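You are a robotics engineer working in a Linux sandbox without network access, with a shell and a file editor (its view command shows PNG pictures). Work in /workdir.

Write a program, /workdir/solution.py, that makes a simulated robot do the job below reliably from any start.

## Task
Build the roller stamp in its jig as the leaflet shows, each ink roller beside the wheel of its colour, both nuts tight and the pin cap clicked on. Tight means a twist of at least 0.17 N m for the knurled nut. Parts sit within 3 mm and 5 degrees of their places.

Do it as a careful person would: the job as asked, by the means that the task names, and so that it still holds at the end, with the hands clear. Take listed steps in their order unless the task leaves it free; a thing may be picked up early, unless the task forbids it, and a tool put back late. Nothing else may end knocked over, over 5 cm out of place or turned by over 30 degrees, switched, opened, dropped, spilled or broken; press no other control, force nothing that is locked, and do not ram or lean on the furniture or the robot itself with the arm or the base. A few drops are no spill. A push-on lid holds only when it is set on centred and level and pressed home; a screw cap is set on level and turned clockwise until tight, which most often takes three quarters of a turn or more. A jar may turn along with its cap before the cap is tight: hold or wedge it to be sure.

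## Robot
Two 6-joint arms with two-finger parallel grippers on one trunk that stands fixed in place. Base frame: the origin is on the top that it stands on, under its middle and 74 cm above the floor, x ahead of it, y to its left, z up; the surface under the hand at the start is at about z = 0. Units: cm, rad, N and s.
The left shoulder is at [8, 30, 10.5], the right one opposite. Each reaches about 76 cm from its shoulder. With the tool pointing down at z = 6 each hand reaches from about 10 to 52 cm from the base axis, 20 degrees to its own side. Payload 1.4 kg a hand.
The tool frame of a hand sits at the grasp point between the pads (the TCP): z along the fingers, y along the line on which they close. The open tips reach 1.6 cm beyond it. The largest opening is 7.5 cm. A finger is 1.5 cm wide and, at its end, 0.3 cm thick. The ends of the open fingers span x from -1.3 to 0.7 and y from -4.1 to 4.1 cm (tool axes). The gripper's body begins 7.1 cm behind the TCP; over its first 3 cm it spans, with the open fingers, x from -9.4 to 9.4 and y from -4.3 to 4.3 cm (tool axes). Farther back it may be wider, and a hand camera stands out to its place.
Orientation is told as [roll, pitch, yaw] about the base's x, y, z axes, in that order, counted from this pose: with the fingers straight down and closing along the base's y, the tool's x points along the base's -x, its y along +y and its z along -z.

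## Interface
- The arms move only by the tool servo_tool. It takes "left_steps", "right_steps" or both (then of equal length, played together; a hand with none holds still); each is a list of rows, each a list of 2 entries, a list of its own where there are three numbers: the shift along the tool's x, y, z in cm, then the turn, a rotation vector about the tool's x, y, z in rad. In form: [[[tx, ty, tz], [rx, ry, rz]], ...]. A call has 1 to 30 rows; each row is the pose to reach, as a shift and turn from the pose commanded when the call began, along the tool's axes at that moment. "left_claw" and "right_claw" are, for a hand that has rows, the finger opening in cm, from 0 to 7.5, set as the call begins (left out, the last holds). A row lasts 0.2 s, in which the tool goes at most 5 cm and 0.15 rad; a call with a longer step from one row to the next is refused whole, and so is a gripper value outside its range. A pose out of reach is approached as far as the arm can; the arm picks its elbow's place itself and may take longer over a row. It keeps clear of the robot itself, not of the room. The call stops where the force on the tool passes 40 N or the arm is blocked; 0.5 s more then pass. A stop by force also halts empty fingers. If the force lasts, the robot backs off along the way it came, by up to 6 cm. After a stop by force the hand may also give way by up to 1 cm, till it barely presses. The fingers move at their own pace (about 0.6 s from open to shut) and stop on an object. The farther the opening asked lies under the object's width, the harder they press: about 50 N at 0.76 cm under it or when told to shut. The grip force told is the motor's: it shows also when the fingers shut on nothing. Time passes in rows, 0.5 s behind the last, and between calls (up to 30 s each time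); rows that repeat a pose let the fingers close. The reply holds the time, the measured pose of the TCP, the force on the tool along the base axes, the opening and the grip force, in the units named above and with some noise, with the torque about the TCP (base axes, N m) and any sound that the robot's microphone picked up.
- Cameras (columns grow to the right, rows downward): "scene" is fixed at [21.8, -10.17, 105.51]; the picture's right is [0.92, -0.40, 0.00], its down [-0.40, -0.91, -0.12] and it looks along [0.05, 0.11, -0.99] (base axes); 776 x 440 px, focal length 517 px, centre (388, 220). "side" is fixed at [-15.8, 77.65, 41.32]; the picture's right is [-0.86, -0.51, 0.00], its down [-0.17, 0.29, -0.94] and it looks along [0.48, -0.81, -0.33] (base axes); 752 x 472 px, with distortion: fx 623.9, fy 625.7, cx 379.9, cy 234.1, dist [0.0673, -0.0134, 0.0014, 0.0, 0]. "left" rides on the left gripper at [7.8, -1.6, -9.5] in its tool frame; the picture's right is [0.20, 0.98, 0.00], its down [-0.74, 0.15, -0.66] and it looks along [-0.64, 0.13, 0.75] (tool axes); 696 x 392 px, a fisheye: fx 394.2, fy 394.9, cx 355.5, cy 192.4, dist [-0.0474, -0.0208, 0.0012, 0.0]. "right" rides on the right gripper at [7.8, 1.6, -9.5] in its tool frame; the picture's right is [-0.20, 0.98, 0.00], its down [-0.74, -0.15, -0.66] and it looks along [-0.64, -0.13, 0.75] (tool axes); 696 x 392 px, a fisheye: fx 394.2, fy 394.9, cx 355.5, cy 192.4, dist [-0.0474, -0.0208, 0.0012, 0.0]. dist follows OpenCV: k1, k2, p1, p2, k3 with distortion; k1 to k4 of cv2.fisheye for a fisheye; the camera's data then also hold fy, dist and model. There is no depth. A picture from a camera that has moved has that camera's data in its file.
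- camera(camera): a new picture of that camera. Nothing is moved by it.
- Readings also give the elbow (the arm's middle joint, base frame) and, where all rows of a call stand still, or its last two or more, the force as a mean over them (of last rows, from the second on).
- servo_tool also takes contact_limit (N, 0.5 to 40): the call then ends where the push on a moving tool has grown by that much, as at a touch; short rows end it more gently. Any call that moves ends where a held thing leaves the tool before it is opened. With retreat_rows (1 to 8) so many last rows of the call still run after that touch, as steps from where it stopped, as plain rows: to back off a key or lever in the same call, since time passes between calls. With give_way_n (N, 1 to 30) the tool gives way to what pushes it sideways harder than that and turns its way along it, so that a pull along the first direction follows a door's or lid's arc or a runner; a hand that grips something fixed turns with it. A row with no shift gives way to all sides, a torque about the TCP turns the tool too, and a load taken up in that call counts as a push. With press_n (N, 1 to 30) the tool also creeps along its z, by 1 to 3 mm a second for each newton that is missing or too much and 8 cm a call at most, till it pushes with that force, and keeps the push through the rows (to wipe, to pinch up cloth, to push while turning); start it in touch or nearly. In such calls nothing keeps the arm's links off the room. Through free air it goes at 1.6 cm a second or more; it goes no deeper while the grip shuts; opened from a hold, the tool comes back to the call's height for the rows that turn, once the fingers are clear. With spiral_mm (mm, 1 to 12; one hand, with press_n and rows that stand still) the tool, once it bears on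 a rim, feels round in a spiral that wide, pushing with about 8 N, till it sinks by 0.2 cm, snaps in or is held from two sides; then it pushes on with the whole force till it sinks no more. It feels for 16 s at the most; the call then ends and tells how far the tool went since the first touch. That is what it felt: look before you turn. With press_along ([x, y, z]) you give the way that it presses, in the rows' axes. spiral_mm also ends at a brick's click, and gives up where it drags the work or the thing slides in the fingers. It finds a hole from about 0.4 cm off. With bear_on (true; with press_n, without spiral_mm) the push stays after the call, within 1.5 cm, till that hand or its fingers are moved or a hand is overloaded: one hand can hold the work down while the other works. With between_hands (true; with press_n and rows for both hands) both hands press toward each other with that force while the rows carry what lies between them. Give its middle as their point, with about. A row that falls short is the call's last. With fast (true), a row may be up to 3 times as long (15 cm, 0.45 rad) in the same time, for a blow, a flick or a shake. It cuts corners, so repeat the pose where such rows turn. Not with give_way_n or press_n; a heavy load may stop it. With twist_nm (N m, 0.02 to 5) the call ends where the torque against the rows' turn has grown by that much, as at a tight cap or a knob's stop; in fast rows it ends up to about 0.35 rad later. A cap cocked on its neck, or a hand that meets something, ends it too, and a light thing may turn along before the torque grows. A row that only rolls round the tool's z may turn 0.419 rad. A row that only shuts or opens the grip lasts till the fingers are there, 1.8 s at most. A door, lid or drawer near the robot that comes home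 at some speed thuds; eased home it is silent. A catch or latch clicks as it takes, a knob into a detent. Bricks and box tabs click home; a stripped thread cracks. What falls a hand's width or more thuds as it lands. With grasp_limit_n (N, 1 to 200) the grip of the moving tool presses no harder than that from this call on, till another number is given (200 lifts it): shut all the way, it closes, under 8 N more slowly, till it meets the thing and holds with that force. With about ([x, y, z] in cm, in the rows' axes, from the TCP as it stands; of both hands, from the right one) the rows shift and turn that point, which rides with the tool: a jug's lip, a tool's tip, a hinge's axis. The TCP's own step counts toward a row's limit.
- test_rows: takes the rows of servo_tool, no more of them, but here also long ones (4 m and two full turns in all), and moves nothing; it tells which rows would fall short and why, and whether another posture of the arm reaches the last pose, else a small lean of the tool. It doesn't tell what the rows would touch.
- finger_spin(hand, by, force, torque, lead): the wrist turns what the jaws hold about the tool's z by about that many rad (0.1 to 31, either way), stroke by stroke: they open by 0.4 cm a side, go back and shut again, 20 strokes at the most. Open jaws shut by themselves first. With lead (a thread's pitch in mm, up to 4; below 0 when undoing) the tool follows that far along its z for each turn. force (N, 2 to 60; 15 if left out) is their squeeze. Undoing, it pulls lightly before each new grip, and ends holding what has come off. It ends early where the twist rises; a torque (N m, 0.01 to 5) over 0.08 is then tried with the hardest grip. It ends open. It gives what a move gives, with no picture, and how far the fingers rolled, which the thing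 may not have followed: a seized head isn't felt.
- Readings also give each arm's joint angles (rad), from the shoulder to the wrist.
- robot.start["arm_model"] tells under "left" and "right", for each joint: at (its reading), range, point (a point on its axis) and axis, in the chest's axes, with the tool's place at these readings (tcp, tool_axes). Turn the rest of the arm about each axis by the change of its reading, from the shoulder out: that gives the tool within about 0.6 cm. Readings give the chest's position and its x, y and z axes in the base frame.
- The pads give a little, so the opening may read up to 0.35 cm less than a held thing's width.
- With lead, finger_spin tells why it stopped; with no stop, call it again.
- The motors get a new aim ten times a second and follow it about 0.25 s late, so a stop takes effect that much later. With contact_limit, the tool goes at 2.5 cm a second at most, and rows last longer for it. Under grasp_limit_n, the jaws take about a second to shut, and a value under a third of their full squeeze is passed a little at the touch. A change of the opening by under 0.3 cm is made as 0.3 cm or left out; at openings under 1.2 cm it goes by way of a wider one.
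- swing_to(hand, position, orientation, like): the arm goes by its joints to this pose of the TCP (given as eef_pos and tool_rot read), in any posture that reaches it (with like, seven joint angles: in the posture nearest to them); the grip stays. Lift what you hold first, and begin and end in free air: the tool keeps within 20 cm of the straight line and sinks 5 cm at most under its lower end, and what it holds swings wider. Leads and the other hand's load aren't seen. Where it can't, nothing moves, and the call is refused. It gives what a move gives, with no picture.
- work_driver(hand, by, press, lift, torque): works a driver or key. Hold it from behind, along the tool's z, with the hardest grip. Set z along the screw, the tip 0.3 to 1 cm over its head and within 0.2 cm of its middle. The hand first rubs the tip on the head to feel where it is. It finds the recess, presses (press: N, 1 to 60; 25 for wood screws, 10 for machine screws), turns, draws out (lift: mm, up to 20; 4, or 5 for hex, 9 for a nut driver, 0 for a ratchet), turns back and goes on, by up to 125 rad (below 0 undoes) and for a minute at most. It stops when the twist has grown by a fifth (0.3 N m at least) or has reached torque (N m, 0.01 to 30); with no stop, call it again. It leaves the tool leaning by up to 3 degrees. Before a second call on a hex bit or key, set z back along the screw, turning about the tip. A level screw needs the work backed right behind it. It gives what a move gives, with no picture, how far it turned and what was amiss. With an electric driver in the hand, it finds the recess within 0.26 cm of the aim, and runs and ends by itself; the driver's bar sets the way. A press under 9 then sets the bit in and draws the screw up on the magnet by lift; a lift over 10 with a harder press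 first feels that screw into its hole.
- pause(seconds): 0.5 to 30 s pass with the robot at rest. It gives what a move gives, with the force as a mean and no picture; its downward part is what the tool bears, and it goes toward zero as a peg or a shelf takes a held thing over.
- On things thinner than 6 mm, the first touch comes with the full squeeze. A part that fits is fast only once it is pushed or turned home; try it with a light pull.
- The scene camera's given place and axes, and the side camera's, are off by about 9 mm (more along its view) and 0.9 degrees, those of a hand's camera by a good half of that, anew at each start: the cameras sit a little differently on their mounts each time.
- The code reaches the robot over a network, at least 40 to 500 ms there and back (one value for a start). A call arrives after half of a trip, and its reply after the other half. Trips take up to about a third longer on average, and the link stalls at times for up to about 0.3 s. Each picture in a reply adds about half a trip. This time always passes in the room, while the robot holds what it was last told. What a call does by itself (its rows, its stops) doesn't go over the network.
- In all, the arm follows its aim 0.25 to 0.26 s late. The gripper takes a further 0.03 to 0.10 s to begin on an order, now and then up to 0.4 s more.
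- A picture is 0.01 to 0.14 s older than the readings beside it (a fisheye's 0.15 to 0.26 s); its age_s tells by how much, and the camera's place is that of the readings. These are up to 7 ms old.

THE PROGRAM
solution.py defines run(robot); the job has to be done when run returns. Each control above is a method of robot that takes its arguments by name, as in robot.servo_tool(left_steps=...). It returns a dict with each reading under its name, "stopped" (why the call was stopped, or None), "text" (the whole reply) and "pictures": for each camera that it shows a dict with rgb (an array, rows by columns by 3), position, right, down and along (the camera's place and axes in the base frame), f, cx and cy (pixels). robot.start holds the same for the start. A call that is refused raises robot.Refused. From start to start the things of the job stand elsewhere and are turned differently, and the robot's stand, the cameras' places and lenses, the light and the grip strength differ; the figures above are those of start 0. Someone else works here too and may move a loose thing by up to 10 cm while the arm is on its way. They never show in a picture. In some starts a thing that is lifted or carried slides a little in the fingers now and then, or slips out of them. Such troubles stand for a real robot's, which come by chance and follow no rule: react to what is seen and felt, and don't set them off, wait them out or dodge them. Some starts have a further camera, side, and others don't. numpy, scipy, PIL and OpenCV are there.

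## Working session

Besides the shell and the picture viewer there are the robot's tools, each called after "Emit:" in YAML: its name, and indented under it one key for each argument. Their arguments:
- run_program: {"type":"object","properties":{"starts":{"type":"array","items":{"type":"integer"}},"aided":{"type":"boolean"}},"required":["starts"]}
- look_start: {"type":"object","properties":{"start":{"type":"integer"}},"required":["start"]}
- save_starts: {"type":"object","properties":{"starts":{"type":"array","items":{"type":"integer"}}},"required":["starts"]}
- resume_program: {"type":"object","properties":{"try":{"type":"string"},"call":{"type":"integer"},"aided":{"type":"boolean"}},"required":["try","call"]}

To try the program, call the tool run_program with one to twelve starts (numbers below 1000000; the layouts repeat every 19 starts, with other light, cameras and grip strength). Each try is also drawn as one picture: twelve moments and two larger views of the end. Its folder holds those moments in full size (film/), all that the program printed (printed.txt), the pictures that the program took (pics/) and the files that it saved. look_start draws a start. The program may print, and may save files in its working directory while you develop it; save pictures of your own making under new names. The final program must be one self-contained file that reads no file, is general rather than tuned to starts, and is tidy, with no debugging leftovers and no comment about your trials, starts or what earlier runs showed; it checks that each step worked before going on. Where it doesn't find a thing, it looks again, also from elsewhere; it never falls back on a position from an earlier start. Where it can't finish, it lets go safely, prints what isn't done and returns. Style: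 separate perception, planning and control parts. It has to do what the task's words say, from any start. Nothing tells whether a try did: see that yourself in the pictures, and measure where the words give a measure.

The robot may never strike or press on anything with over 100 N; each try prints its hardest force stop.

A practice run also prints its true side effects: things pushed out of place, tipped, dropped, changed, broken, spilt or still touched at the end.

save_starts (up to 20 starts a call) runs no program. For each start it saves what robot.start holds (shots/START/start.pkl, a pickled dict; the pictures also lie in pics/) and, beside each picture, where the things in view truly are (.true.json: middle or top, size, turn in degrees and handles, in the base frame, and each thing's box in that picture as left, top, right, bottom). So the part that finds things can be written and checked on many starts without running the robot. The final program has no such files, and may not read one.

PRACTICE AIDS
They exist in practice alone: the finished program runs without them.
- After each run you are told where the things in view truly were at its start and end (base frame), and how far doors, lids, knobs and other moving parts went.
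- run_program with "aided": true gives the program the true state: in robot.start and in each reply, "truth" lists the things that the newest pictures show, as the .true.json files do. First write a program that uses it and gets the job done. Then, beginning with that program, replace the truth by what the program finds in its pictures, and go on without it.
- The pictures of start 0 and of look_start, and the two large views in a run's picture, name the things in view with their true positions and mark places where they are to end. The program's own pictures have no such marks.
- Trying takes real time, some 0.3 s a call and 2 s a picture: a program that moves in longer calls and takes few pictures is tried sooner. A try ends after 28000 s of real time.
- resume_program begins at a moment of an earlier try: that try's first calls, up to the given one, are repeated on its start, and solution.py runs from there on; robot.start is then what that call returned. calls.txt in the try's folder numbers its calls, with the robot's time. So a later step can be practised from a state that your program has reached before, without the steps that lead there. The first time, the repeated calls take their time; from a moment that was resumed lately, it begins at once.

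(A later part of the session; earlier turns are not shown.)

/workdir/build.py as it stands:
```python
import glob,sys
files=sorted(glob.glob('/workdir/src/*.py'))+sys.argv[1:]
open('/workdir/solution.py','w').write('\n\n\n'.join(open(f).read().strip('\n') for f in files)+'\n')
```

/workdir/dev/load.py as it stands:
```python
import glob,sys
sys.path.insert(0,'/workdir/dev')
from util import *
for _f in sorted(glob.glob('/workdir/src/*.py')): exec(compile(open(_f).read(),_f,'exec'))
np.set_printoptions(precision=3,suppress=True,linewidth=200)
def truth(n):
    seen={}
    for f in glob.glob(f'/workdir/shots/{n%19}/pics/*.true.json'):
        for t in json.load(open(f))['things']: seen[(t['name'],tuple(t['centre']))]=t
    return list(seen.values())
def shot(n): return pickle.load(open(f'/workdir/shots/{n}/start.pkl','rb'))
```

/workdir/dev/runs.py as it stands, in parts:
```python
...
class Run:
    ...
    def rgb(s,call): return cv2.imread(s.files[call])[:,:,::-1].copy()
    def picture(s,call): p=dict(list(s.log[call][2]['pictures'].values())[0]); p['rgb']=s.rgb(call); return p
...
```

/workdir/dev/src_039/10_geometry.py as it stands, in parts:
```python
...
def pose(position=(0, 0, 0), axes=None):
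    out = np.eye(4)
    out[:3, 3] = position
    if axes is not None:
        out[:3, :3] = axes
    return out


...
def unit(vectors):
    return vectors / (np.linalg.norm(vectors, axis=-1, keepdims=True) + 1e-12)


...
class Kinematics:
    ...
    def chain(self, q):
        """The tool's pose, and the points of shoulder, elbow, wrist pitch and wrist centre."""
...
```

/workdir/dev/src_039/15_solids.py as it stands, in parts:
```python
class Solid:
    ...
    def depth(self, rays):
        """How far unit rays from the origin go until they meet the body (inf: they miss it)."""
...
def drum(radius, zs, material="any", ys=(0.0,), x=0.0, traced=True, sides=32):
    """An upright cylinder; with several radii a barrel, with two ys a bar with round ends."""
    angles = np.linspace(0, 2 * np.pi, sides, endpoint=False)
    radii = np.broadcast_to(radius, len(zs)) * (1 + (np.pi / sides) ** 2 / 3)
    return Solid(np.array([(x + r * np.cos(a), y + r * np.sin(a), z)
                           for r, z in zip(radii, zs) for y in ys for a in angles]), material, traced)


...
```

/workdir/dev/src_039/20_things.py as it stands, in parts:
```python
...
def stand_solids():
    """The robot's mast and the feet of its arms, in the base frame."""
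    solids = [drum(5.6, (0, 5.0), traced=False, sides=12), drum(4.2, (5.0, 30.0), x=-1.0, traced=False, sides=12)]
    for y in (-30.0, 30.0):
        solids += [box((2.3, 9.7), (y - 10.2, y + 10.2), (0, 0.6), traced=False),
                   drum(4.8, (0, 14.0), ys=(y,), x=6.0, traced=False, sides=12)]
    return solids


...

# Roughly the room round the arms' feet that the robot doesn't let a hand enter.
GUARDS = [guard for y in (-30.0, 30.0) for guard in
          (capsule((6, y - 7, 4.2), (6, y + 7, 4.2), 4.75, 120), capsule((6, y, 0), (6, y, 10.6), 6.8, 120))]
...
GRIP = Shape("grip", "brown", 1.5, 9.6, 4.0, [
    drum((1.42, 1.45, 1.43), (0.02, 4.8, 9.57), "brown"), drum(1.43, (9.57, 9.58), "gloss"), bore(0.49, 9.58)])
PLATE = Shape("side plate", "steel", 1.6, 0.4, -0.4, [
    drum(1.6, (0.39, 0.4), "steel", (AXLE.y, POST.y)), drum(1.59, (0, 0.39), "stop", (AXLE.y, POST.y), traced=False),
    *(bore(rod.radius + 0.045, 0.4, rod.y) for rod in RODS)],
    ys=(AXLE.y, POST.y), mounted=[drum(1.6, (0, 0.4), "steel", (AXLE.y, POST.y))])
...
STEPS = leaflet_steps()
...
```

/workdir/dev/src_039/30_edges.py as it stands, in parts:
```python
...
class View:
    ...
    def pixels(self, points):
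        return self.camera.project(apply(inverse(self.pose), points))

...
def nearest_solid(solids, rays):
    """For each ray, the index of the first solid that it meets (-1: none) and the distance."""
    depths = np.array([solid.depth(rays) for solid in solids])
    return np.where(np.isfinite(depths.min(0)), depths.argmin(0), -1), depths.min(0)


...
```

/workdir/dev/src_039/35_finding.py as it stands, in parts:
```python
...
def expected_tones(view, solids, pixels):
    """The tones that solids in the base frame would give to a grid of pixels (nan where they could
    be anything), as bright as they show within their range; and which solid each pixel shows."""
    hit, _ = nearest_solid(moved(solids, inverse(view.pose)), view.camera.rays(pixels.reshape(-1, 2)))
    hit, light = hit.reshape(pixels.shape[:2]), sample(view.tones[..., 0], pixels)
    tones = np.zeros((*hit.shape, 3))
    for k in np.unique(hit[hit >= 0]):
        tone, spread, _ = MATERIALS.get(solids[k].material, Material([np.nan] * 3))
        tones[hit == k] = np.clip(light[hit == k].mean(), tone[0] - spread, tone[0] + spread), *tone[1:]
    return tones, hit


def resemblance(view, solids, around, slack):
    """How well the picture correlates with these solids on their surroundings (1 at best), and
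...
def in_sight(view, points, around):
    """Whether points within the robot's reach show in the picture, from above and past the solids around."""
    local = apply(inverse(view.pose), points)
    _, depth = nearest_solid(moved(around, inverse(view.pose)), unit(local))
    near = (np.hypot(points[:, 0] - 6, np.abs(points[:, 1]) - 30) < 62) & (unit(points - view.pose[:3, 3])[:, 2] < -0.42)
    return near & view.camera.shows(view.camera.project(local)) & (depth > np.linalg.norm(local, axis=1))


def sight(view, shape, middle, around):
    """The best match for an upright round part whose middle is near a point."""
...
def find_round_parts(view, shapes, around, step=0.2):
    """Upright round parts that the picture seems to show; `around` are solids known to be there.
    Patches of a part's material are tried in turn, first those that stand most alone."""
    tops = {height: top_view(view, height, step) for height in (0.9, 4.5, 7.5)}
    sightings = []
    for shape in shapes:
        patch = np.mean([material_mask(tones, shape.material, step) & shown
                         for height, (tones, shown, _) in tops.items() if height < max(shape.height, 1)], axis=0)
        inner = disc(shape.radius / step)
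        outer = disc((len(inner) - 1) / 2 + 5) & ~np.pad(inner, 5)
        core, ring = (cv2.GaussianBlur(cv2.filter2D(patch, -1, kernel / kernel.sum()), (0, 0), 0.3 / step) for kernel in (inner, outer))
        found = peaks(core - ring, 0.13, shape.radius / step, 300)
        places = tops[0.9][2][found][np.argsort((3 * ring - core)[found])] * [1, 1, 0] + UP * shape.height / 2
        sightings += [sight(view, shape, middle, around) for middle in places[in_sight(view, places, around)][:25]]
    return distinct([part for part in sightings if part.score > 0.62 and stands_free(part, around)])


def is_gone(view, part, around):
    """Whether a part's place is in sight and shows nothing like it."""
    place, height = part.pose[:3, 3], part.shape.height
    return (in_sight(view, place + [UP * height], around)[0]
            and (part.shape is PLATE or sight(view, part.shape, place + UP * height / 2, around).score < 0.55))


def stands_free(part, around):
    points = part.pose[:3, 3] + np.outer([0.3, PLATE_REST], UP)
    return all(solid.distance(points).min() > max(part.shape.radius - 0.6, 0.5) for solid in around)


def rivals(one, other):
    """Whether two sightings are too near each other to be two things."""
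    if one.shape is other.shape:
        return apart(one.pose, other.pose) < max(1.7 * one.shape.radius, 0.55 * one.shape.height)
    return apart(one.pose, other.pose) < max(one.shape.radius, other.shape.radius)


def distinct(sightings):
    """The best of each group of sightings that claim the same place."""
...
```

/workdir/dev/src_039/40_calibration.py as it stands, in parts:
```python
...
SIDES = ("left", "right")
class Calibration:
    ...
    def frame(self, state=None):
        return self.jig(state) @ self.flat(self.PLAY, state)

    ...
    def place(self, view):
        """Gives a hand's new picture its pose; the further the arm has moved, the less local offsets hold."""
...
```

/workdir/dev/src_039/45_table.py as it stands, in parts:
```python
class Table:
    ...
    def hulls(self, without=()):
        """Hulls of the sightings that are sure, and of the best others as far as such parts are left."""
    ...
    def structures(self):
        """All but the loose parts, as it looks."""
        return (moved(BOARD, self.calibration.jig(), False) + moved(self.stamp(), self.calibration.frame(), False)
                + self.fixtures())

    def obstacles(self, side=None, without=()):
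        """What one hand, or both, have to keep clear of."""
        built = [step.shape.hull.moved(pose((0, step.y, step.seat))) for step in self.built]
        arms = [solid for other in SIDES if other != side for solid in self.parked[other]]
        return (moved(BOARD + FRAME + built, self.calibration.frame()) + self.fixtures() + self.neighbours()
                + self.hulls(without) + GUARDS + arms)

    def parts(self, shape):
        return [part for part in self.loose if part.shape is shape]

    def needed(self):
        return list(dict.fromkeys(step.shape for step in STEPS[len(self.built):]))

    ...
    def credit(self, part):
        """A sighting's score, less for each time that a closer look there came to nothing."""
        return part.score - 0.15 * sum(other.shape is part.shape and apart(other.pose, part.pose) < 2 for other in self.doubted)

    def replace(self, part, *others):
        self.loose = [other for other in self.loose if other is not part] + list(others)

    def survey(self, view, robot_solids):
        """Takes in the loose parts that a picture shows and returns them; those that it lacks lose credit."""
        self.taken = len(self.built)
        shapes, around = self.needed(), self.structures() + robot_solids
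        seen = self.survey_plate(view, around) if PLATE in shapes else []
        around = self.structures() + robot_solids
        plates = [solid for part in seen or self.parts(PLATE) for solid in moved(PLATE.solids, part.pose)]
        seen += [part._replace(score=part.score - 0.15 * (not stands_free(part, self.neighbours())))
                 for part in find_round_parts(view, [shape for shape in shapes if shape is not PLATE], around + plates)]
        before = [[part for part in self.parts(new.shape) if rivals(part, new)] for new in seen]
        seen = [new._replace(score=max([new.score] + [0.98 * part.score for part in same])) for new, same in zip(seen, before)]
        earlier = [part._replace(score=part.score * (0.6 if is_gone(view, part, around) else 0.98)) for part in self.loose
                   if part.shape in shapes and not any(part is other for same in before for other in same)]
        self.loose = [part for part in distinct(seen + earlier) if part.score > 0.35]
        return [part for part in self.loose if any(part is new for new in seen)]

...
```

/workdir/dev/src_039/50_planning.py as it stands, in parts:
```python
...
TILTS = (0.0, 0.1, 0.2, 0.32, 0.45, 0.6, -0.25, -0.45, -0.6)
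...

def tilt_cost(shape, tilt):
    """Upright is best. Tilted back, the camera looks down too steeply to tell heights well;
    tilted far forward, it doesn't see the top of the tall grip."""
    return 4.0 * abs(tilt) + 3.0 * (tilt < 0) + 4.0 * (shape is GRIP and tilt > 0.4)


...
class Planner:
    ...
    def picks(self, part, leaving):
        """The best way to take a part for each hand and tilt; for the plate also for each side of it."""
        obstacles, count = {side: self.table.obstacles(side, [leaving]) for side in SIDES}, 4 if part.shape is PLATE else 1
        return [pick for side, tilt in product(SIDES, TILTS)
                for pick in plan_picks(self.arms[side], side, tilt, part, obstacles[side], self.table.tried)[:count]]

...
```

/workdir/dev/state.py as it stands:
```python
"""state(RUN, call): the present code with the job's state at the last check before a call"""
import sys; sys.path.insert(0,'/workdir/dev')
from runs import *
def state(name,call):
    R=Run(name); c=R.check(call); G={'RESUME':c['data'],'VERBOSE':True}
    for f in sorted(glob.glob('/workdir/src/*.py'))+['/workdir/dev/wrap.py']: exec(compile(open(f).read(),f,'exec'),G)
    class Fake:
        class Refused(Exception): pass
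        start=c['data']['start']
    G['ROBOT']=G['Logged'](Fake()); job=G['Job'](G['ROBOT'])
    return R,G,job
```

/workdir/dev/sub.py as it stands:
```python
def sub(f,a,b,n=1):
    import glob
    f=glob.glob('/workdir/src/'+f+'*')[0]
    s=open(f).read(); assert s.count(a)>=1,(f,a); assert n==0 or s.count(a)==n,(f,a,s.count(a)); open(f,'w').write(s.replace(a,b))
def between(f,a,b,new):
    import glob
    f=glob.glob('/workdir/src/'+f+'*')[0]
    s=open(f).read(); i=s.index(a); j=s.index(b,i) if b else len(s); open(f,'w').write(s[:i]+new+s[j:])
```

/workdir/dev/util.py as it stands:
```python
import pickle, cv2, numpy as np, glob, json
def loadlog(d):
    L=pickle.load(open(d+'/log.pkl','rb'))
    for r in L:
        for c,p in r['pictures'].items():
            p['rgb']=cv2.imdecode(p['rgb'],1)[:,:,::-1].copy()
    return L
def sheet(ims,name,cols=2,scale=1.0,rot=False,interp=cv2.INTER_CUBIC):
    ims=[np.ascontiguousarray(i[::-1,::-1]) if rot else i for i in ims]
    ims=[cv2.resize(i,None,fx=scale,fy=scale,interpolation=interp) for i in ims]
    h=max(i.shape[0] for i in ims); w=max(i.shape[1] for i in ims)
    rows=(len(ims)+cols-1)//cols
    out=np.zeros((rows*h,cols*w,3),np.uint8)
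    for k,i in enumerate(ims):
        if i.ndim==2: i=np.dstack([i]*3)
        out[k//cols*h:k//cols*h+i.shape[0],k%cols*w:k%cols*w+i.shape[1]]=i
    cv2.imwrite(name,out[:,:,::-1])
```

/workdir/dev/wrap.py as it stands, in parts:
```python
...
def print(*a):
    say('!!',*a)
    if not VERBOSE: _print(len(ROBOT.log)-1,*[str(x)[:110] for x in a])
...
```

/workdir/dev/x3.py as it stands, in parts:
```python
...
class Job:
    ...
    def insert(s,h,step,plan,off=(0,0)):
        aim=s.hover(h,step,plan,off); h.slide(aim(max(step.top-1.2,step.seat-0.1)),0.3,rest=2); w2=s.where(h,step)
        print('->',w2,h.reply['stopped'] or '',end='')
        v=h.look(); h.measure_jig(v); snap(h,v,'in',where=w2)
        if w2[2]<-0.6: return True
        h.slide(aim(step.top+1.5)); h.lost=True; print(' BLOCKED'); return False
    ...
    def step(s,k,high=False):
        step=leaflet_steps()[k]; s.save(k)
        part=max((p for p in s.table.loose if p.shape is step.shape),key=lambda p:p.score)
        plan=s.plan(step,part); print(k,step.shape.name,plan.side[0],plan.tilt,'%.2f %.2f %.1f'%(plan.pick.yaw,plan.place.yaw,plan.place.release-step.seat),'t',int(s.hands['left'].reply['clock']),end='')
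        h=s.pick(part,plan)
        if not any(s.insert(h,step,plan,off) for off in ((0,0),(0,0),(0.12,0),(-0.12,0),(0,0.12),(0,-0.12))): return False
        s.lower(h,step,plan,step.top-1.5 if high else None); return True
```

View /tmp/a.png

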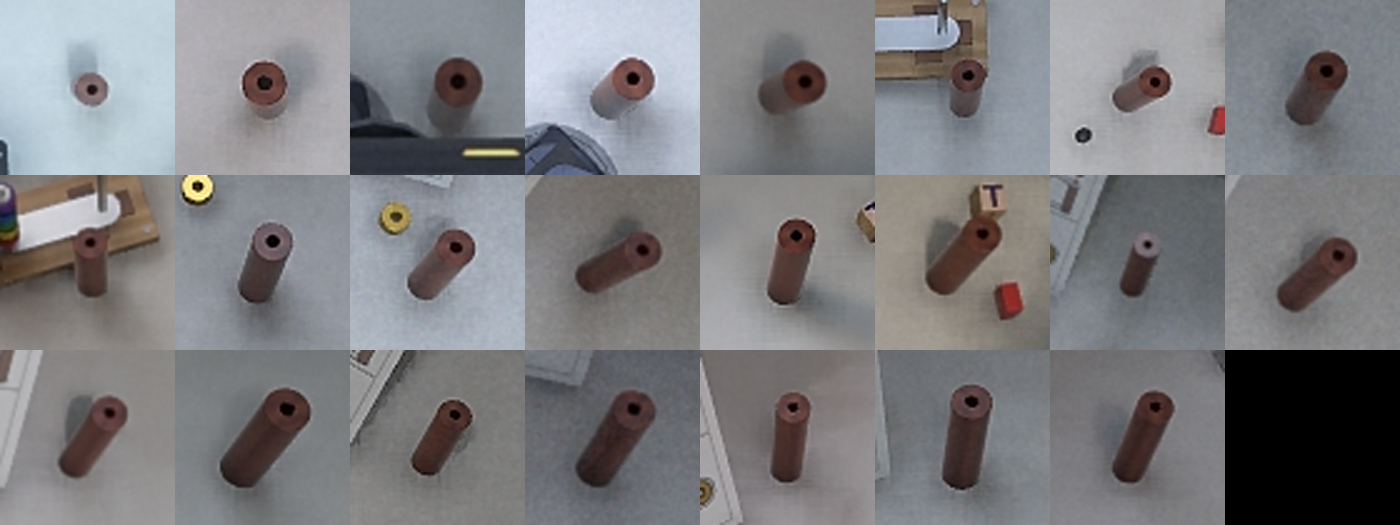

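```bash
cd /workdir; cat dev/sub.py; grep -n "STAND\|distinct(" src/*.py; python - <<'E'
import sys; sys.path.insert(0,'/workdir/dev')
from state import *
from util import sheet
ims=[]
for name in ('039_start55','039_start51','037_start36','039_start26'):
    R=Run(name); call=[n['call'] for n in R.notes if n['tag']=='check' and n['index']==2][0]
    R,G,job=state(name,call); c=[i for i in R.files if i>call and 'scene' in R.files[i]][0]
    v=G['View'](R.picture(c)); v.pose=job.scene_pose; im=R.rgb(c).copy()
    a=np.linspace(0,2*np.pi,40)
    for z,r,col in ((0,5.6,(255,0,0)),(5,2.6,(0,255,0)),(15,2.6,(0,255,0)),(30,2.6,(0,255,0)),(45,2.6,(255,255,0))):
        for p in v.pixels(np.c_[r*np.cos(a),r*np.sin(a),0*a+z]): cv2.circle(im,tuple(int(x) for x in p),0,col)
    p=v.pixels(np.array([0,0,15.])).astype(int); im=np.pad(im,((150,150),(150,150),(0,0)))[p[1]+50:p[1]+250,p[0]+50:p[0]+250]
    ims.append(cv2.resize(im,(400,400),interpolation=cv2.INTER_CUBIC))
sheet(ims,'/tmp/a.png',4)
E
```

```text
def sub(f,a,b,n=1):
    import glob
    f=glob.glob('/workdir/src/'+f+'*')[0]
    s=open(f).read(); assert s.count(a)>=1,(f,a); assert n==0 or s.count(a)==n,(f,a,s.count(a)); open(f,'w').write(s.replace(a,b))
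def between(f,a,b,new):
    import glob
    f=glob.glob('/workdir/src/'+f+'*')[0]
    s=open(f).read(); i=s.index(a); j=s.index(b,i) if b else len(s); open(f,'w').write(s[:i]+new+s[j:])
src/20_things.py:83:BOARD, FRAME, LEAFLET, STAND = board_solids(), frame_solids(), [leaflet_solid()], stand_solids()
src/35_finding.py:120:    return distinct([part for part in sightings if part.score > 0.62 and stands_free(part, around)])
src/35_finding.py:142:def distinct(sightings):
src/35_finding.py:208:    return distinct(sightings)
src/45_table.py:18:        return STAND + [solid for solids, frame in placed if frame is not None for solid in moved(solids, frame)]
src/45_table.py:75:        self.loose = [part for part in distinct(seen + earlier) if part.score > 0.35]
src/70_job.py:84:            self.table.loose = distinct(self.table.loose + seen)
```

View /tmp/a.png

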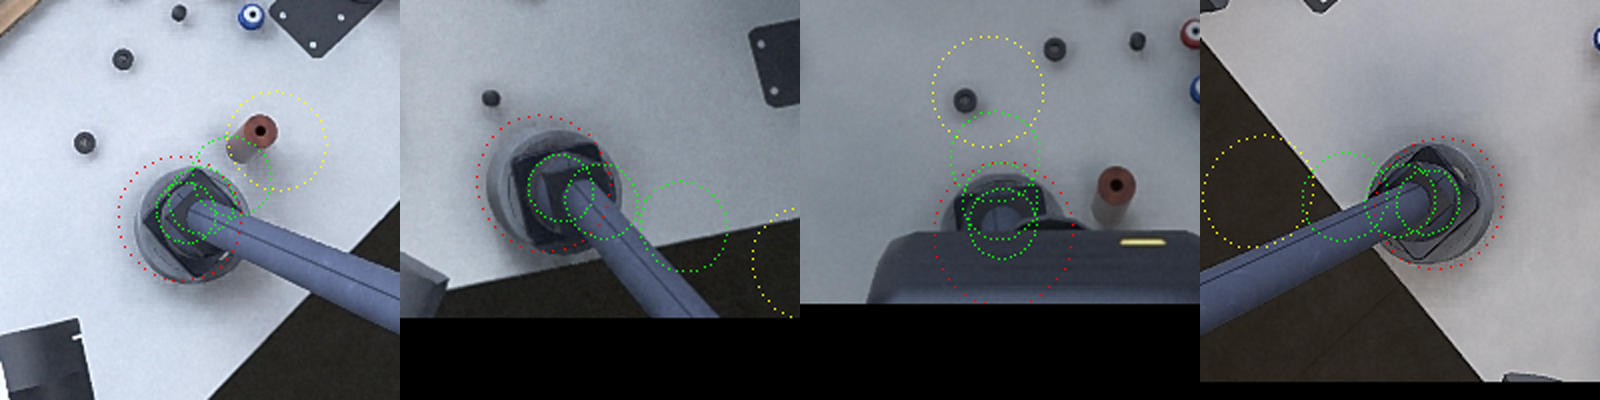

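```bash
cd /workdir; python - <<'E'
import sys; sys.path.insert(0,'dev')
from sub import *
sub('20','''    """The robot's mast and the feet of its arms, in the base frame."""
    solids = [drum(5.6, (0, 5.0), traced=False, sides=12), drum(4.2, (5.0, 30.0), x=-1.0, traced=False, sides=12)]
''','''    """The feet of the robot's mast and arms, in the base frame."""
    solids = [drum(5.6, (0, 5.0), traced=False, sides=12)]
''')
sub('20','''# Roughly the room round the arms' feet that the robot doesn't let a hand enter.
''','''# Roughly the room round its mast and its arms' feet that the robot doesn't let a hand enter.
TRUNK = [drum(4.2, (5.0, 30.0), x=-1.0, traced=False, sides=12)]
''')
sub('45','+ self.hulls(without) + GUARDS + arms)','+ self.hulls(without) + TRUNK + GUARDS + arms)')
sub('20','"steel", 1.6, 0.4, -0.4, [','"steel", 1.6, 0.4, -0.75, [')
sub('30','depths = np.array([solid.depth(rays) for solid in solids])','depths = np.array([solid.depth(rays) for solid in solids] or [np.full(len(rays), np.inf)])')
sub('50','''def tilt_cost(shape, tilt):''','''def tilts(shape):
    """The tilts at which a part may be held; only over the tall grip has the camera room for steep ones."""
    return TILTS + (0.75, -0.75) * (shape is GRIP)


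def tilt_cost(shape, tilt):''')
sub('50','''        return [pick for side, tilt in product(SIDES, TILTS)
''','''        return [pick for side, tilt in product(SIDES, tilts(part.shape))
''')
# count-aware sorting out
sub('35','''        sightings += [sight(view, shape, middle, around) for middle in places[in_sight(view, places, around)][:25]]
    return distinct([part for part in sightings if part.score > 0.62 and stands_free(part, around)])
''','''        tried = [sight(view, shape, middle, around) for middle in places[in_sight(view, places, around)][:25]]
        sightings += distinct([part for part in tried if part.score > 0.62 and stands_free(part, around)])
    return sightings
''')
sub('35','''def distinct(sightings):
    """The best of each group of sightings that claim the same place."""
    kept = []
    for new in sorted(sightings, key=lambda sighting: -sighting.score):
''','''def distinct(sightings, merit=attrgetter("score")):
    """The best of each group of sightings that claim the same place."""
    kept = []
    for new in sorted(sightings, key=merit, reverse=True):
''')
sub('45','''    def replace(self, part, *others):''','''    def keep(self, sightings):
        """Settles which sightings to believe. Where two shapes claim a place about equally well, one of which
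        enough are better seen elsewhere gives way."""
        sightings = [part for shape in self.needed() for part in distinct(filter(lambda part: part.shape is shape, sightings))]
        left = Counter(step.shape for step in STEPS[len(self.built):])

        def merit(part):
            better = sum(other.shape is part.shape and self.credit(other) > self.credit(part) for other in best)
            return part.score - 0.12 * (better >= left[part.shape])

        best = distinct(sightings)
        self.loose = [part for part in distinct(sightings, merit) if part.score > 0.35]

    def replace(self, part, *others):''')
sub('45','''        self.loose = [part for part in distinct(seen + earlier) if part.score > 0.35]
''','''        self.keep(seen + earlier)
''')
sub('70','self.table.loose = distinct(self.table.loose + seen)','self.table.keep(self.table.loose + seen)')
E
cat src/00_header.py; cat > /tmp/t2.py <<'E'
import sys; sys.path.insert(0,'/workdir/dev')
from state import *
R,G,job=state('039_start51',245)
T=job.table
for c in (248,254,257,260,278,281):
    if 'scene' in R.files[c]:
        v=G['View'](R.picture(c)); v.pose=job.scene_pose; rs=[s for side in G['SIDES'] for s in job.table.parked[side]]
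    else:
        v=G['View'](R.picture(c)); v.pose=[n for n in R.notes if n['tag']=='survey' and n['call']==c][0]['pose']; rs=[]
    around=T.structures()+rs+[s for p in T.parts(G['PLATE']) for s in G['moved'](G['PLATE'].solids,p.pose)]
    f=lambda A:['%s(%.1f,%.1f)%.0f'%(a.shape.name[:6],*a.pose[:2,3],100*a.score) for a in A if a.shape.material=='black']
    print(c,'raw',*f(G['find_round_parts'](v,[G['SPACER'],G['CAP']],around)))
    v.side='x'; T.survey(v,rs); print('    kept',*f(T.loose))
E
python /tmp/t2.py | grep -v near
```

```text
"""Builds the roller stamp in its jig."""

from collections import Counter, namedtuple
from copy import copy
from functools import cached_property, lru_cache, partial
from itertools import chain, product
from operator import attrgetter

import cv2
import numpy as np
from scipy import ndimage
from scipy.spatial import ConvexHull
from scipy.spatial.transform import Rotation

248 raw spacer(45.0,35.8)84 spacer(41.3,22.2)75 spacer(7.5,3.0)66 pin ca(7.7,3.0)94 pin ca(45.0,36.0)84 pin ca(41.1,33.0)82 pin ca(11.6,68.5)63
    kept pin ca(7.7,3.0)94 spacer(45.0,35.8)84 spacer(41.3,22.2)75 pin ca(41.1,33.0)82 pin ca(28.2,18.8)76 pin ca(11.6,68.5)63
254 raw spacer(45.0,35.8)83 spacer(7.5,3.0)66 pin ca(7.7,3.0)94 pin ca(45.0,36.0)84 pin ca(41.1,33.0)82 pin ca(31.4,-36.2)63
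    kept pin ca(7.7,3.0)94 spacer(45.0,35.8)83 pin ca(41.1,33.0)82 pin ca(28.2,18.8)74 pin ca(11.6,68.5)62 spacer(41.3,22.2)45 pin ca(31.4,-36.2)48
257 raw
    kept pin ca(7.7,3.0)92 pin ca(41.1,33.0)80 pin ca(28.2,18.8)73 spacer(45.0,35.8)50 pin ca(11.6,68.5)61 pin ca(31.4,-36.2)47 spacer(41.3,22.2)44
260 raw spacer(44.6,36.3)77 pin ca(44.6,36.2)83
    kept pin ca(7.7,3.0)90 spacer(44.6,36.3)77 pin ca(28.2,18.8)71 pin ca(11.6,68.5)60 spacer(41.3,22.2)43 pin ca(41.1,33.0)48 pin ca(31.4,-36.2)46
278 raw spacer(45.0,35.8)84 spacer(41.1,33.3)77 spacer(7.5,3.0)66 pin ca(7.7,3.0)94 pin ca(45.0,35.9)85 pin ca(31.4,-36.1)63 pin ca(11.6,68.5)63
    kept pin ca(7.7,3.0)94 spacer(45.0,35.8)83 spacer(41.1,33.3)77 pin ca(28.2,18.8)70 pin ca(11.6,68.5)63 pin ca(31.4,-36.1)48
281 raw spacer(46.8,29.8)63 spacer(46.6,33.3)63 pin ca(46.5,27.8)73 pin ca(46.6,29.8)67
    kept pin ca(7.7,3.0)92 spacer(46.8,29.8)63 spacer(46.6,33.3)63 pin ca(46.5,27.8)73 pin ca(28.2,18.8)68 pin ca(11.6,68.5)62 spacer(45.0,35.8)50 pin ca(31.4,-36.1)47 spacer(41.1,33.3)46
```

```bash
cd /workdir; python - <<'E'
import sys; sys.path.insert(0,'dev')
from sub import *
between('45','    def keep(self','    def replace','''    def keep(self, sightings):
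        """Settles which sightings to believe. Where two shapes fit a place about equally well, the one of which
        enough are better seen elsewhere gives way."""
        left, best = Counter(step.shape for step in STEPS[len(self.built):]), distinct(sightings)

        def merit(part):
            better = sum(other.shape is part.shape and not rivals(other, part) and self.credit(other) > self.credit(part)
                         for other in best)
            return part.score - 0.12 * (better >= left[part.shape])

        self.loose = [part for part in distinct(sightings, merit) if part.score > 0.35]

''')
sub('45','''        earlier = [part._replace(score=part.score * (0.6 if is_gone(view, part, around) else 0.98)) for part in self.loose
                   if part.shape in shapes and not any(part is other for same in before for other in same)]
        self.keep(seen + earlier)
''','''        missed = [part for part in self.loose if part.shape in shapes and not any(part is other for other in chain(*before))]
        gone = [is_gone(view, part, around if part.shape is PLATE else around + plates) for part in missed]
        self.keep(seen + [part._replace(score=part.score * (0.6 if lacking else 0.98)) for part, lacking in zip(missed, gone)])
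''')
E
python /tmp/t2.py | grep -v "near\|raw"; python /tmp/t.py | head -6; cat dev/test_plan.py
```

```text
    kept pin ca(7.7,3.0)94 spacer(45.0,35.8)84 spacer(41.3,22.2)75 pin ca(41.1,33.0)82 pin ca(28.2,18.8)76 pin ca(11.6,68.5)63
    kept pin ca(7.7,3.0)94 spacer(45.0,35.8)83 spacer(41.3,22.2)74 pin ca(41.1,33.0)82 pin ca(28.2,18.8)74 pin ca(11.6,68.5)62 pin ca(31.4,-36.2)48
    kept pin ca(7.7,3.0)92 spacer(45.0,35.8)81 pin ca(41.1,33.0)80 pin ca(28.2,18.8)73 pin ca(11.6,68.5)61 pin ca(31.4,-36.2)47 spacer(41.3,22.2)44
    kept pin ca(7.7,3.0)90 spacer(44.6,36.3)80 pin ca(28.2,18.8)71 pin ca(11.6,68.5)60 spacer(41.3,22.2)43 pin ca(41.1,33.0)48 pin ca(31.4,-36.2)46
    kept pin ca(7.7,3.0)94 spacer(45.0,35.8)83 spacer(41.1,33.3)77 pin ca(28.2,18.8)70 pin ca(11.6,68.5)63 pin ca(31.4,-36.1)48 spacer(41.3,22.2)43
    kept pin ca(7.7,3.0)92 spacer(45.0,35.8)82 pin ca(46.5,27.8)73 pin ca(28.2,18.8)68 pin ca(46.6,29.8)67 spacer(46.6,33.3)63 pin ca(11.6,68.5)62 pin ca(31.4,-36.1)47 spacer(41.1,33.3)46 spacer(41.3,22.2)42
4 037_start32 0.91 [-0.27  0.09  0.01] [13.92 12.67]
7 039_start26 0.86 [-0.44  0.09  0.03] [18.14 -4.01]
11 037_start36 0.74 [-0.54  0.07  0.02] [ 1.23 -7.91]
13 039_start55 0.77 [-0.59  0.07  0.01] [ 0.92 -8.45]
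14 039_start23 0.83 [-0.69  0.11  0.02] [ 20.44 -17.52]
14 039_start25 0.83 [-0.58  0.18  0.04] [26.7 -5.2]
exec(open('/workdir/dev/load.py').read()); import time
def name(t): return t['name'].replace(' picture','').replace(' ink','').replace(' ring','').replace('wooden ','')
BY={st.shape.name:st.shape for st in STEPS}
def world(n):
    s=shot(n); tr=truth(n); v=View(s['pictures']['scene']); pl=np.array([t['centre'] for t in tr if t['name']=='side plate'][0])
    cal=Calibration(s); cal.state[:2]=pl[:2]-[10,4]; T=Table(cal); v.pose=fit_camera(v,moved(BOARD+FRAME,cal.jig()))
    T.leaflet=find_leaflet(v,cal.jig()); T.bars=flat_pose(*pl[:2])
    T.loose=[Sighting(BY[name(t)],flat_pose(*t['centre'][:2],0,PLATE_REST if 'plate' in t['name'] else 0),1) for t in tr]
    S=find_round_parts(v,[NUT,SPACER,CAP],T.structures()+T.hulls())
    for h,c in ((NUT,2),(CAP,1)): T.loose+=[p for p in S if p.shape is h][:c]
    return cal,T,v
if __name__=='__main__':
  for n in map(int,sys.argv[1:]):
    cal,T,v=world(n); line='%d %s J%s L%s:'%(n,cal.state[:2],[len(plan_jig_views(cal.kinematics(d),d,cal.jig(),T.obstacles(d))) for d in SIDES],[len(plan_lookouts(cal.kinematics(d),d,T.obstacles(d))) for d in SIDES]); t0=time.time()
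    for st in STEPS:
        pk,way=Planner(T,st).choose(plan_spots(T,v,st.shape))
        if pk is None: line+=' !%s(%d)'%(st.shape.name,len(T.parts(st.shape)))
        else: line+=' %s%d:%.0f%s'%(pk.side[0],10*pk.tilt,pk.cost,'>%.0f,%.0f'%tuple(way.part.pose[:2,3]) if way else ''); T.replace(pk.part)
        T.built.append(st); T.taken+=1
        if st.shape in (NUT,CAP):
            P=Planner(T,st); d,t=P.regrasp(); line+='(%s%d %.1f)'%(d[0],10*t,plan_places(P.arms[d],d,hold(st.shape,t,0),st,cal.frame(),T.obstacles(d))[0].sweep)
    print(line,'%.0fs'%(time.time()-t0),flush=True)
```

```bash
cd /workdir; cp src/35_finding.py /tmp/35.bak; python - <<'E'
import sys; sys.path.insert(0,'dev')
from sub import *
sub('35','''        tones[hit == k] = np.clip(light[hit == k].mean(), tone[0] - spread, tone[0] + spread), *tone[1:]
''','''        tones[hit == k] = np.clip(light[hit == k].mean(), tone[0] - spread, tone[0] + spread), *tone[1:]
        if solids[k].material == "brown":
            slant = np.linalg.norm(unit(solids[k].corners.mean(0) - view.pose[:3, 3])[:2])
            tones[hit == k, 1:] *= np.clip((slant - 0.1) / 0.35, 0.2, 1.0)
''')
E
python /tmp/t.py | head -12
```

```text
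4 037_start32 0.93 [-0.23  0.06 -0.  ] [13.92 12.67]
7 039_start26 0.89 [-0.47  0.09  0.03] [18.14 -4.01]
11 037_start36 0.80 [-0.54  0.07  0.02] [ 1.23 -7.91]
13 039_start55 0.83 [-0.6   0.06  0.01] [ 0.92 -8.45]
14 039_start23 0.87 [-0.7   0.12  0.03] [ 20.44 -17.52]
14 039_start25 0.85 [-0.58  0.18  0.04] [26.7 -5.2]
18 037_start30 0.86 [-0.66  0.21  0.05] [ 29.59 -19.27]
18 037_start22 0.88 [-0.72  0.18  0.06] [ 26.09 -19.04]
21 037_start20 0.85 [-0.76  0.27  0.07] [27.73 -0.34]
22 037_start29 0.89 [-0.9   0.28  0.06] [ 39.5  -11.34]
22 039_start21 0.73 [-0.89  0.23  0.06] [ 41.96 -18.56]
25 039_start43 0.87 [-0.99  0.32  0.1 ] [ 54.23 -26.45]
```

```bash
cd /workdir; python - <<'E'
import sys; sys.path.insert(0,'dev')
from sub import *
sub('35','''        if solids[k].material == "brown":
            slant = np.linalg.norm(unit(solids[k].corners.mean(0) - view.pose[:3, 3])[:2])
            tones[hit == k, 1:] *= np.clip((slant - 0.1) / 0.35, 0.2, 1.0)
''','''        if solids[k].material == "brown":  # Seen from steeply above, the grip's side mirrors the table.
            slant = np.linalg.norm(unit(solids[k].corners.mean(0) - view.pose[:3, 3])[:2])
            tones[hit == k, 1:] *= np.clip((slant - 0.1) / 0.35, 0.2, 1.0)
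''')
E
nproc; cat dev/load.py | head -20; python build.py; time (seq 0 18 | OMP_NUM_THREADS=1 xargs -P $(nproc) -n 1 python dev/test_plan.py 2>&1 | sort -n | cut -c1-260)
```

```text
2
import glob,sys
sys.path.insert(0,'/workdir/dev')
from util import *
for _f in sorted(glob.glob('/workdir/src/*.py')): exec(compile(open(_f).read(),_f,'exec'))
np.set_printoptions(precision=3,suppress=True,linewidth=200)
def truth(n):
    seen={}
    for f in glob.glob(f'/workdir/shots/{n%19}/pics/*.true.json'):
        for t in json.load(open(f))['things']: seen[(t['name'],tuple(t['centre']))]=t
    return list(seen.values())
def shot(n): return pickle.load(open(f'/workdir/shots/{n}/start.pkl','rb'))
Still running in the background as job /tmp/bash_jobs.1000/d4374fc38696 (pid 11588).
```

```bash
cat /tmp/bash_jobs.1000/d4374fc38696/stdout | tail -19
```

```text
0 [34.  3.] J[4, 4] L[6, 6]: l0:2 l0:2 l0:2 l0:1 l0:1 l2:2 l0:1 l2:36 l0:1 l2:3 r6:4 r6:3 l2:2 l3:2 r-4:6 l2:1 l3:5(l2 2.6) r3:5(r3 2.4) r3:3(l3 0.0) 99s
1 [34.  3.] J[4, 4] L[6, 6]: l0:2 l0:2 l0:2 l0:1 l0:1 l0:1 l0:1 r4:2 l0:1 l2:3 r6:4 r6:3 r6:3 l3:2 r3:2 l2:1 l4:6(l2 2.6) r3:5(r3 2.4) r3:2(l3 0.0) 55s
2 [34.  3.] J[4, 4] L[6, 6]: l0:2 l0:2 l0:2 l0:1 l0:1 l0:1 l0:1 l0:1 l0:1 r6:4 r6:4 r6:3 l2:2 r4:2 r3:2 l2:1 l4:6(l2 2.6) r3:5(r3 2.4) r3:2(r3 0.0) 68s
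3 [34.  3.] J[4, 4] L[6, 6]: l0:2 l0:2 l0:2 l0:1 l0:1 l0:1 l0:1 r4:2 l0:1 r6:4 r6:4 r6:3 l2:2 l2:2 r3:2 l2:1 l4:6(l2 2.6) r3:5(r3 2.4) r3:2(r3 0.0) 66s
4 [34.  3.] J[4, 4] L[6, 6]: l0:2 l0:2 l0:2 l0:1 l0:1 l0:1 l0:1 r4:2 l0:1 r6:4 l2:3 r6:3 l4:3 l2:2 r3:2 l2:1 l4:5(l2 2.6) r3:5(r3 2.4) l3:2(r3 0.0) 65s
5 [34.  3.] J[4, 4] L[6, 6]: l0:2 l0:2 l0:2 l0:1 l0:1 l0:1 l0:1 r4:2 l0:1 l2:3 r6:3 r6:3 l2:2 r4:2 r4:6 l2:1 l6:6(l2 2.6) r3:5(r3 2.4) r-6:9(l3 0.0) 59s
6 [34.  3.] J[4, 4] L[6, 6]: l0:2 l0:2 l2:2 l0:1 l0:1 r4:2 l0:1 r4:2 l0:1 r6:4 r6:4 r6:3 l2:2 l3:2 r3:2 l2:1 l2:7(l2 2.6) r3:5(r3 2.4) r3:2(l3 0.0) 62s
7 [34.  3.] J[4, 4] L[6, 6]: l0:2 l0:2 l0:2 l2:2 l0:1 l4:2 l0:1 r4:2 l-2:4 r6:4 r6:4 l2:3 l4:4 l2:2 r3:2 l2:1 l4:5(l2 2.6) r3:5(r3 2.4) l2:2(l3 0.0) 58s
8 [29. -2.] J[4, 4] L[6, 6]: l0:2 l0:2 l0:1 l0:1 l0:1 l0:1 l0:1 r-4:17 l-2:4 r6:4 r6:4 r6:3 l2:2 r2:2 r2:1 l2:1 l4:5(l2 2.6) r1:4(r1 3.1) r2:2(r3 0.0) 78s
9 [34.  3.] J[4, 4] L[6, 6]: l0:2 l0:2 l1:2 l0:1 l0:1 l0:1 l0:1 l3:2 l0:1 l2:3 r6:4 r6:3 l2:2 l2:2 r3:2 l2:1 l3:5(l2 2.6) r3:5(r3 2.4) r3:2(l3 0.0) 61s
10 [34.  8.] J[4, 4] L[6, 6]: l0:2 l0:2 l0:1 l3:2 l0:1 l3:3 l0:1 l6:3 l0:1 r6:4 l1:2 r6:4 l1:2 l1:2 r3:2 l1:1 l2:4(l1 3.1) l4:5(l4 2.4) r4:3(l3 0.0) 55s
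11 [34. 13.] J[4, 4] L[6, 6]: l0:2 l0:2 l0:1 l0:1 l0:1 l0:1 l0:1 l2:1 l0:1 r6:8 l1:2 l1:2 l1:1 l1:1 r-4:5 l1:1 l0:3(l0 4.2) l3:5(l3 2.6) l3:2(l3 0.0) 53s
12 [34.  3.] J[4, 4] L[6, 6]: l0:2 l0:2 l0:2 l3:2 l0:1 r4:2 l0:1 l4:3 l0:1 r6:4 r6:4 r6:3 l2:2 l2:2 r3:2 l2:1 l3:5(l2 2.6) r3:5(r3 2.4) r-2:6(r3 0.0) 49s
13 [34. 23.] J[4, 4] L[6, 6]: l0:2 l0:2 l0:1 l0:1 l0:1 l0:1 l0:1 l0:3 l0:1 l0:2 l0:2 l0:1 l0:1 l0:1 l2:1 l0:1 l0:3(l0 4.0) l2:4(l1 3.1) l0:2(l3 0.0) 56s
14 [34. -2.] J[4, 4] L[6, 6]: l2:2 l2:2 l2:2 r3:2 l2:1 r3:2 l2:1 r3:2 l2:1 r6:4 r6:4 r6:3 r3:3 r3:2 r3:2 l3:2 r4:6(l2 2.1) r4:6(r2 2.4) l3:2(r3 0.0) 47s
15 [34.  3.] J[4, 4] L[6, 6]: l0:2 l0:2 l0:1 l0:1 l0:1 l0:1 l0:1 l0:1 l-2:4 r6:4 r6:4 r6:3 r6:3 l3:2 r3:2 l2:1 l4:6(l2 2.6) r3:5(r3 2.4) l3:2(l3 0.0) 59s
16 [34.  3.] J[4, 4] L[6, 6]: l0:2 l0:2 l0:1 l0:1 l-6:6 l0:1 l1:1 r4:3 l0:1 r6:4 r6:4 r6:3 l2:2 l2:2 r3:2 l2:1 l3:6(l2 2.6) r3:5(r3 2.4) l2:2(l3 0.0) 53s
17 [29. -2.] J[4, 4] L[6, 6]: r2:3 l0:2 l0:1 l0:1 l0:1 l0:2 l0:1 r2:2 l0:1 r6:4 r6:4 r6:3 r-4:9 l2:2 r2:4 l2:1 l4:5(l2 2.6) r1:4(r1 3.1) l2:2(l3 0.0) 62s
18 [34. 33.] J[4, 1] L[6, 6]: l0:2 l0:2 l0:1 l0:1 l0:1 l0:1 l4:2 l0:1 l0:1 l0:2 l0:1 l0:1 l0:1 l0:1 l7:7 l0:1 l0:3(l0 4.0) l0:3(l0 4.2) l0:1(l3 0.0) 42s
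```

```bash
cd /workdir; python build.py dev/wrap.py; python -c "
for n in (70,93,132,57,160,39,45,1017,2500,77782,400002,912345): print(n,n%19,end='; ')"
```

```text
70 13; 93 17; 132 18; 57 0; 160 8; 39 1; 45 7; 1017 10; 2500 11; 77782 15; 400002 14; 912345 3; 
```

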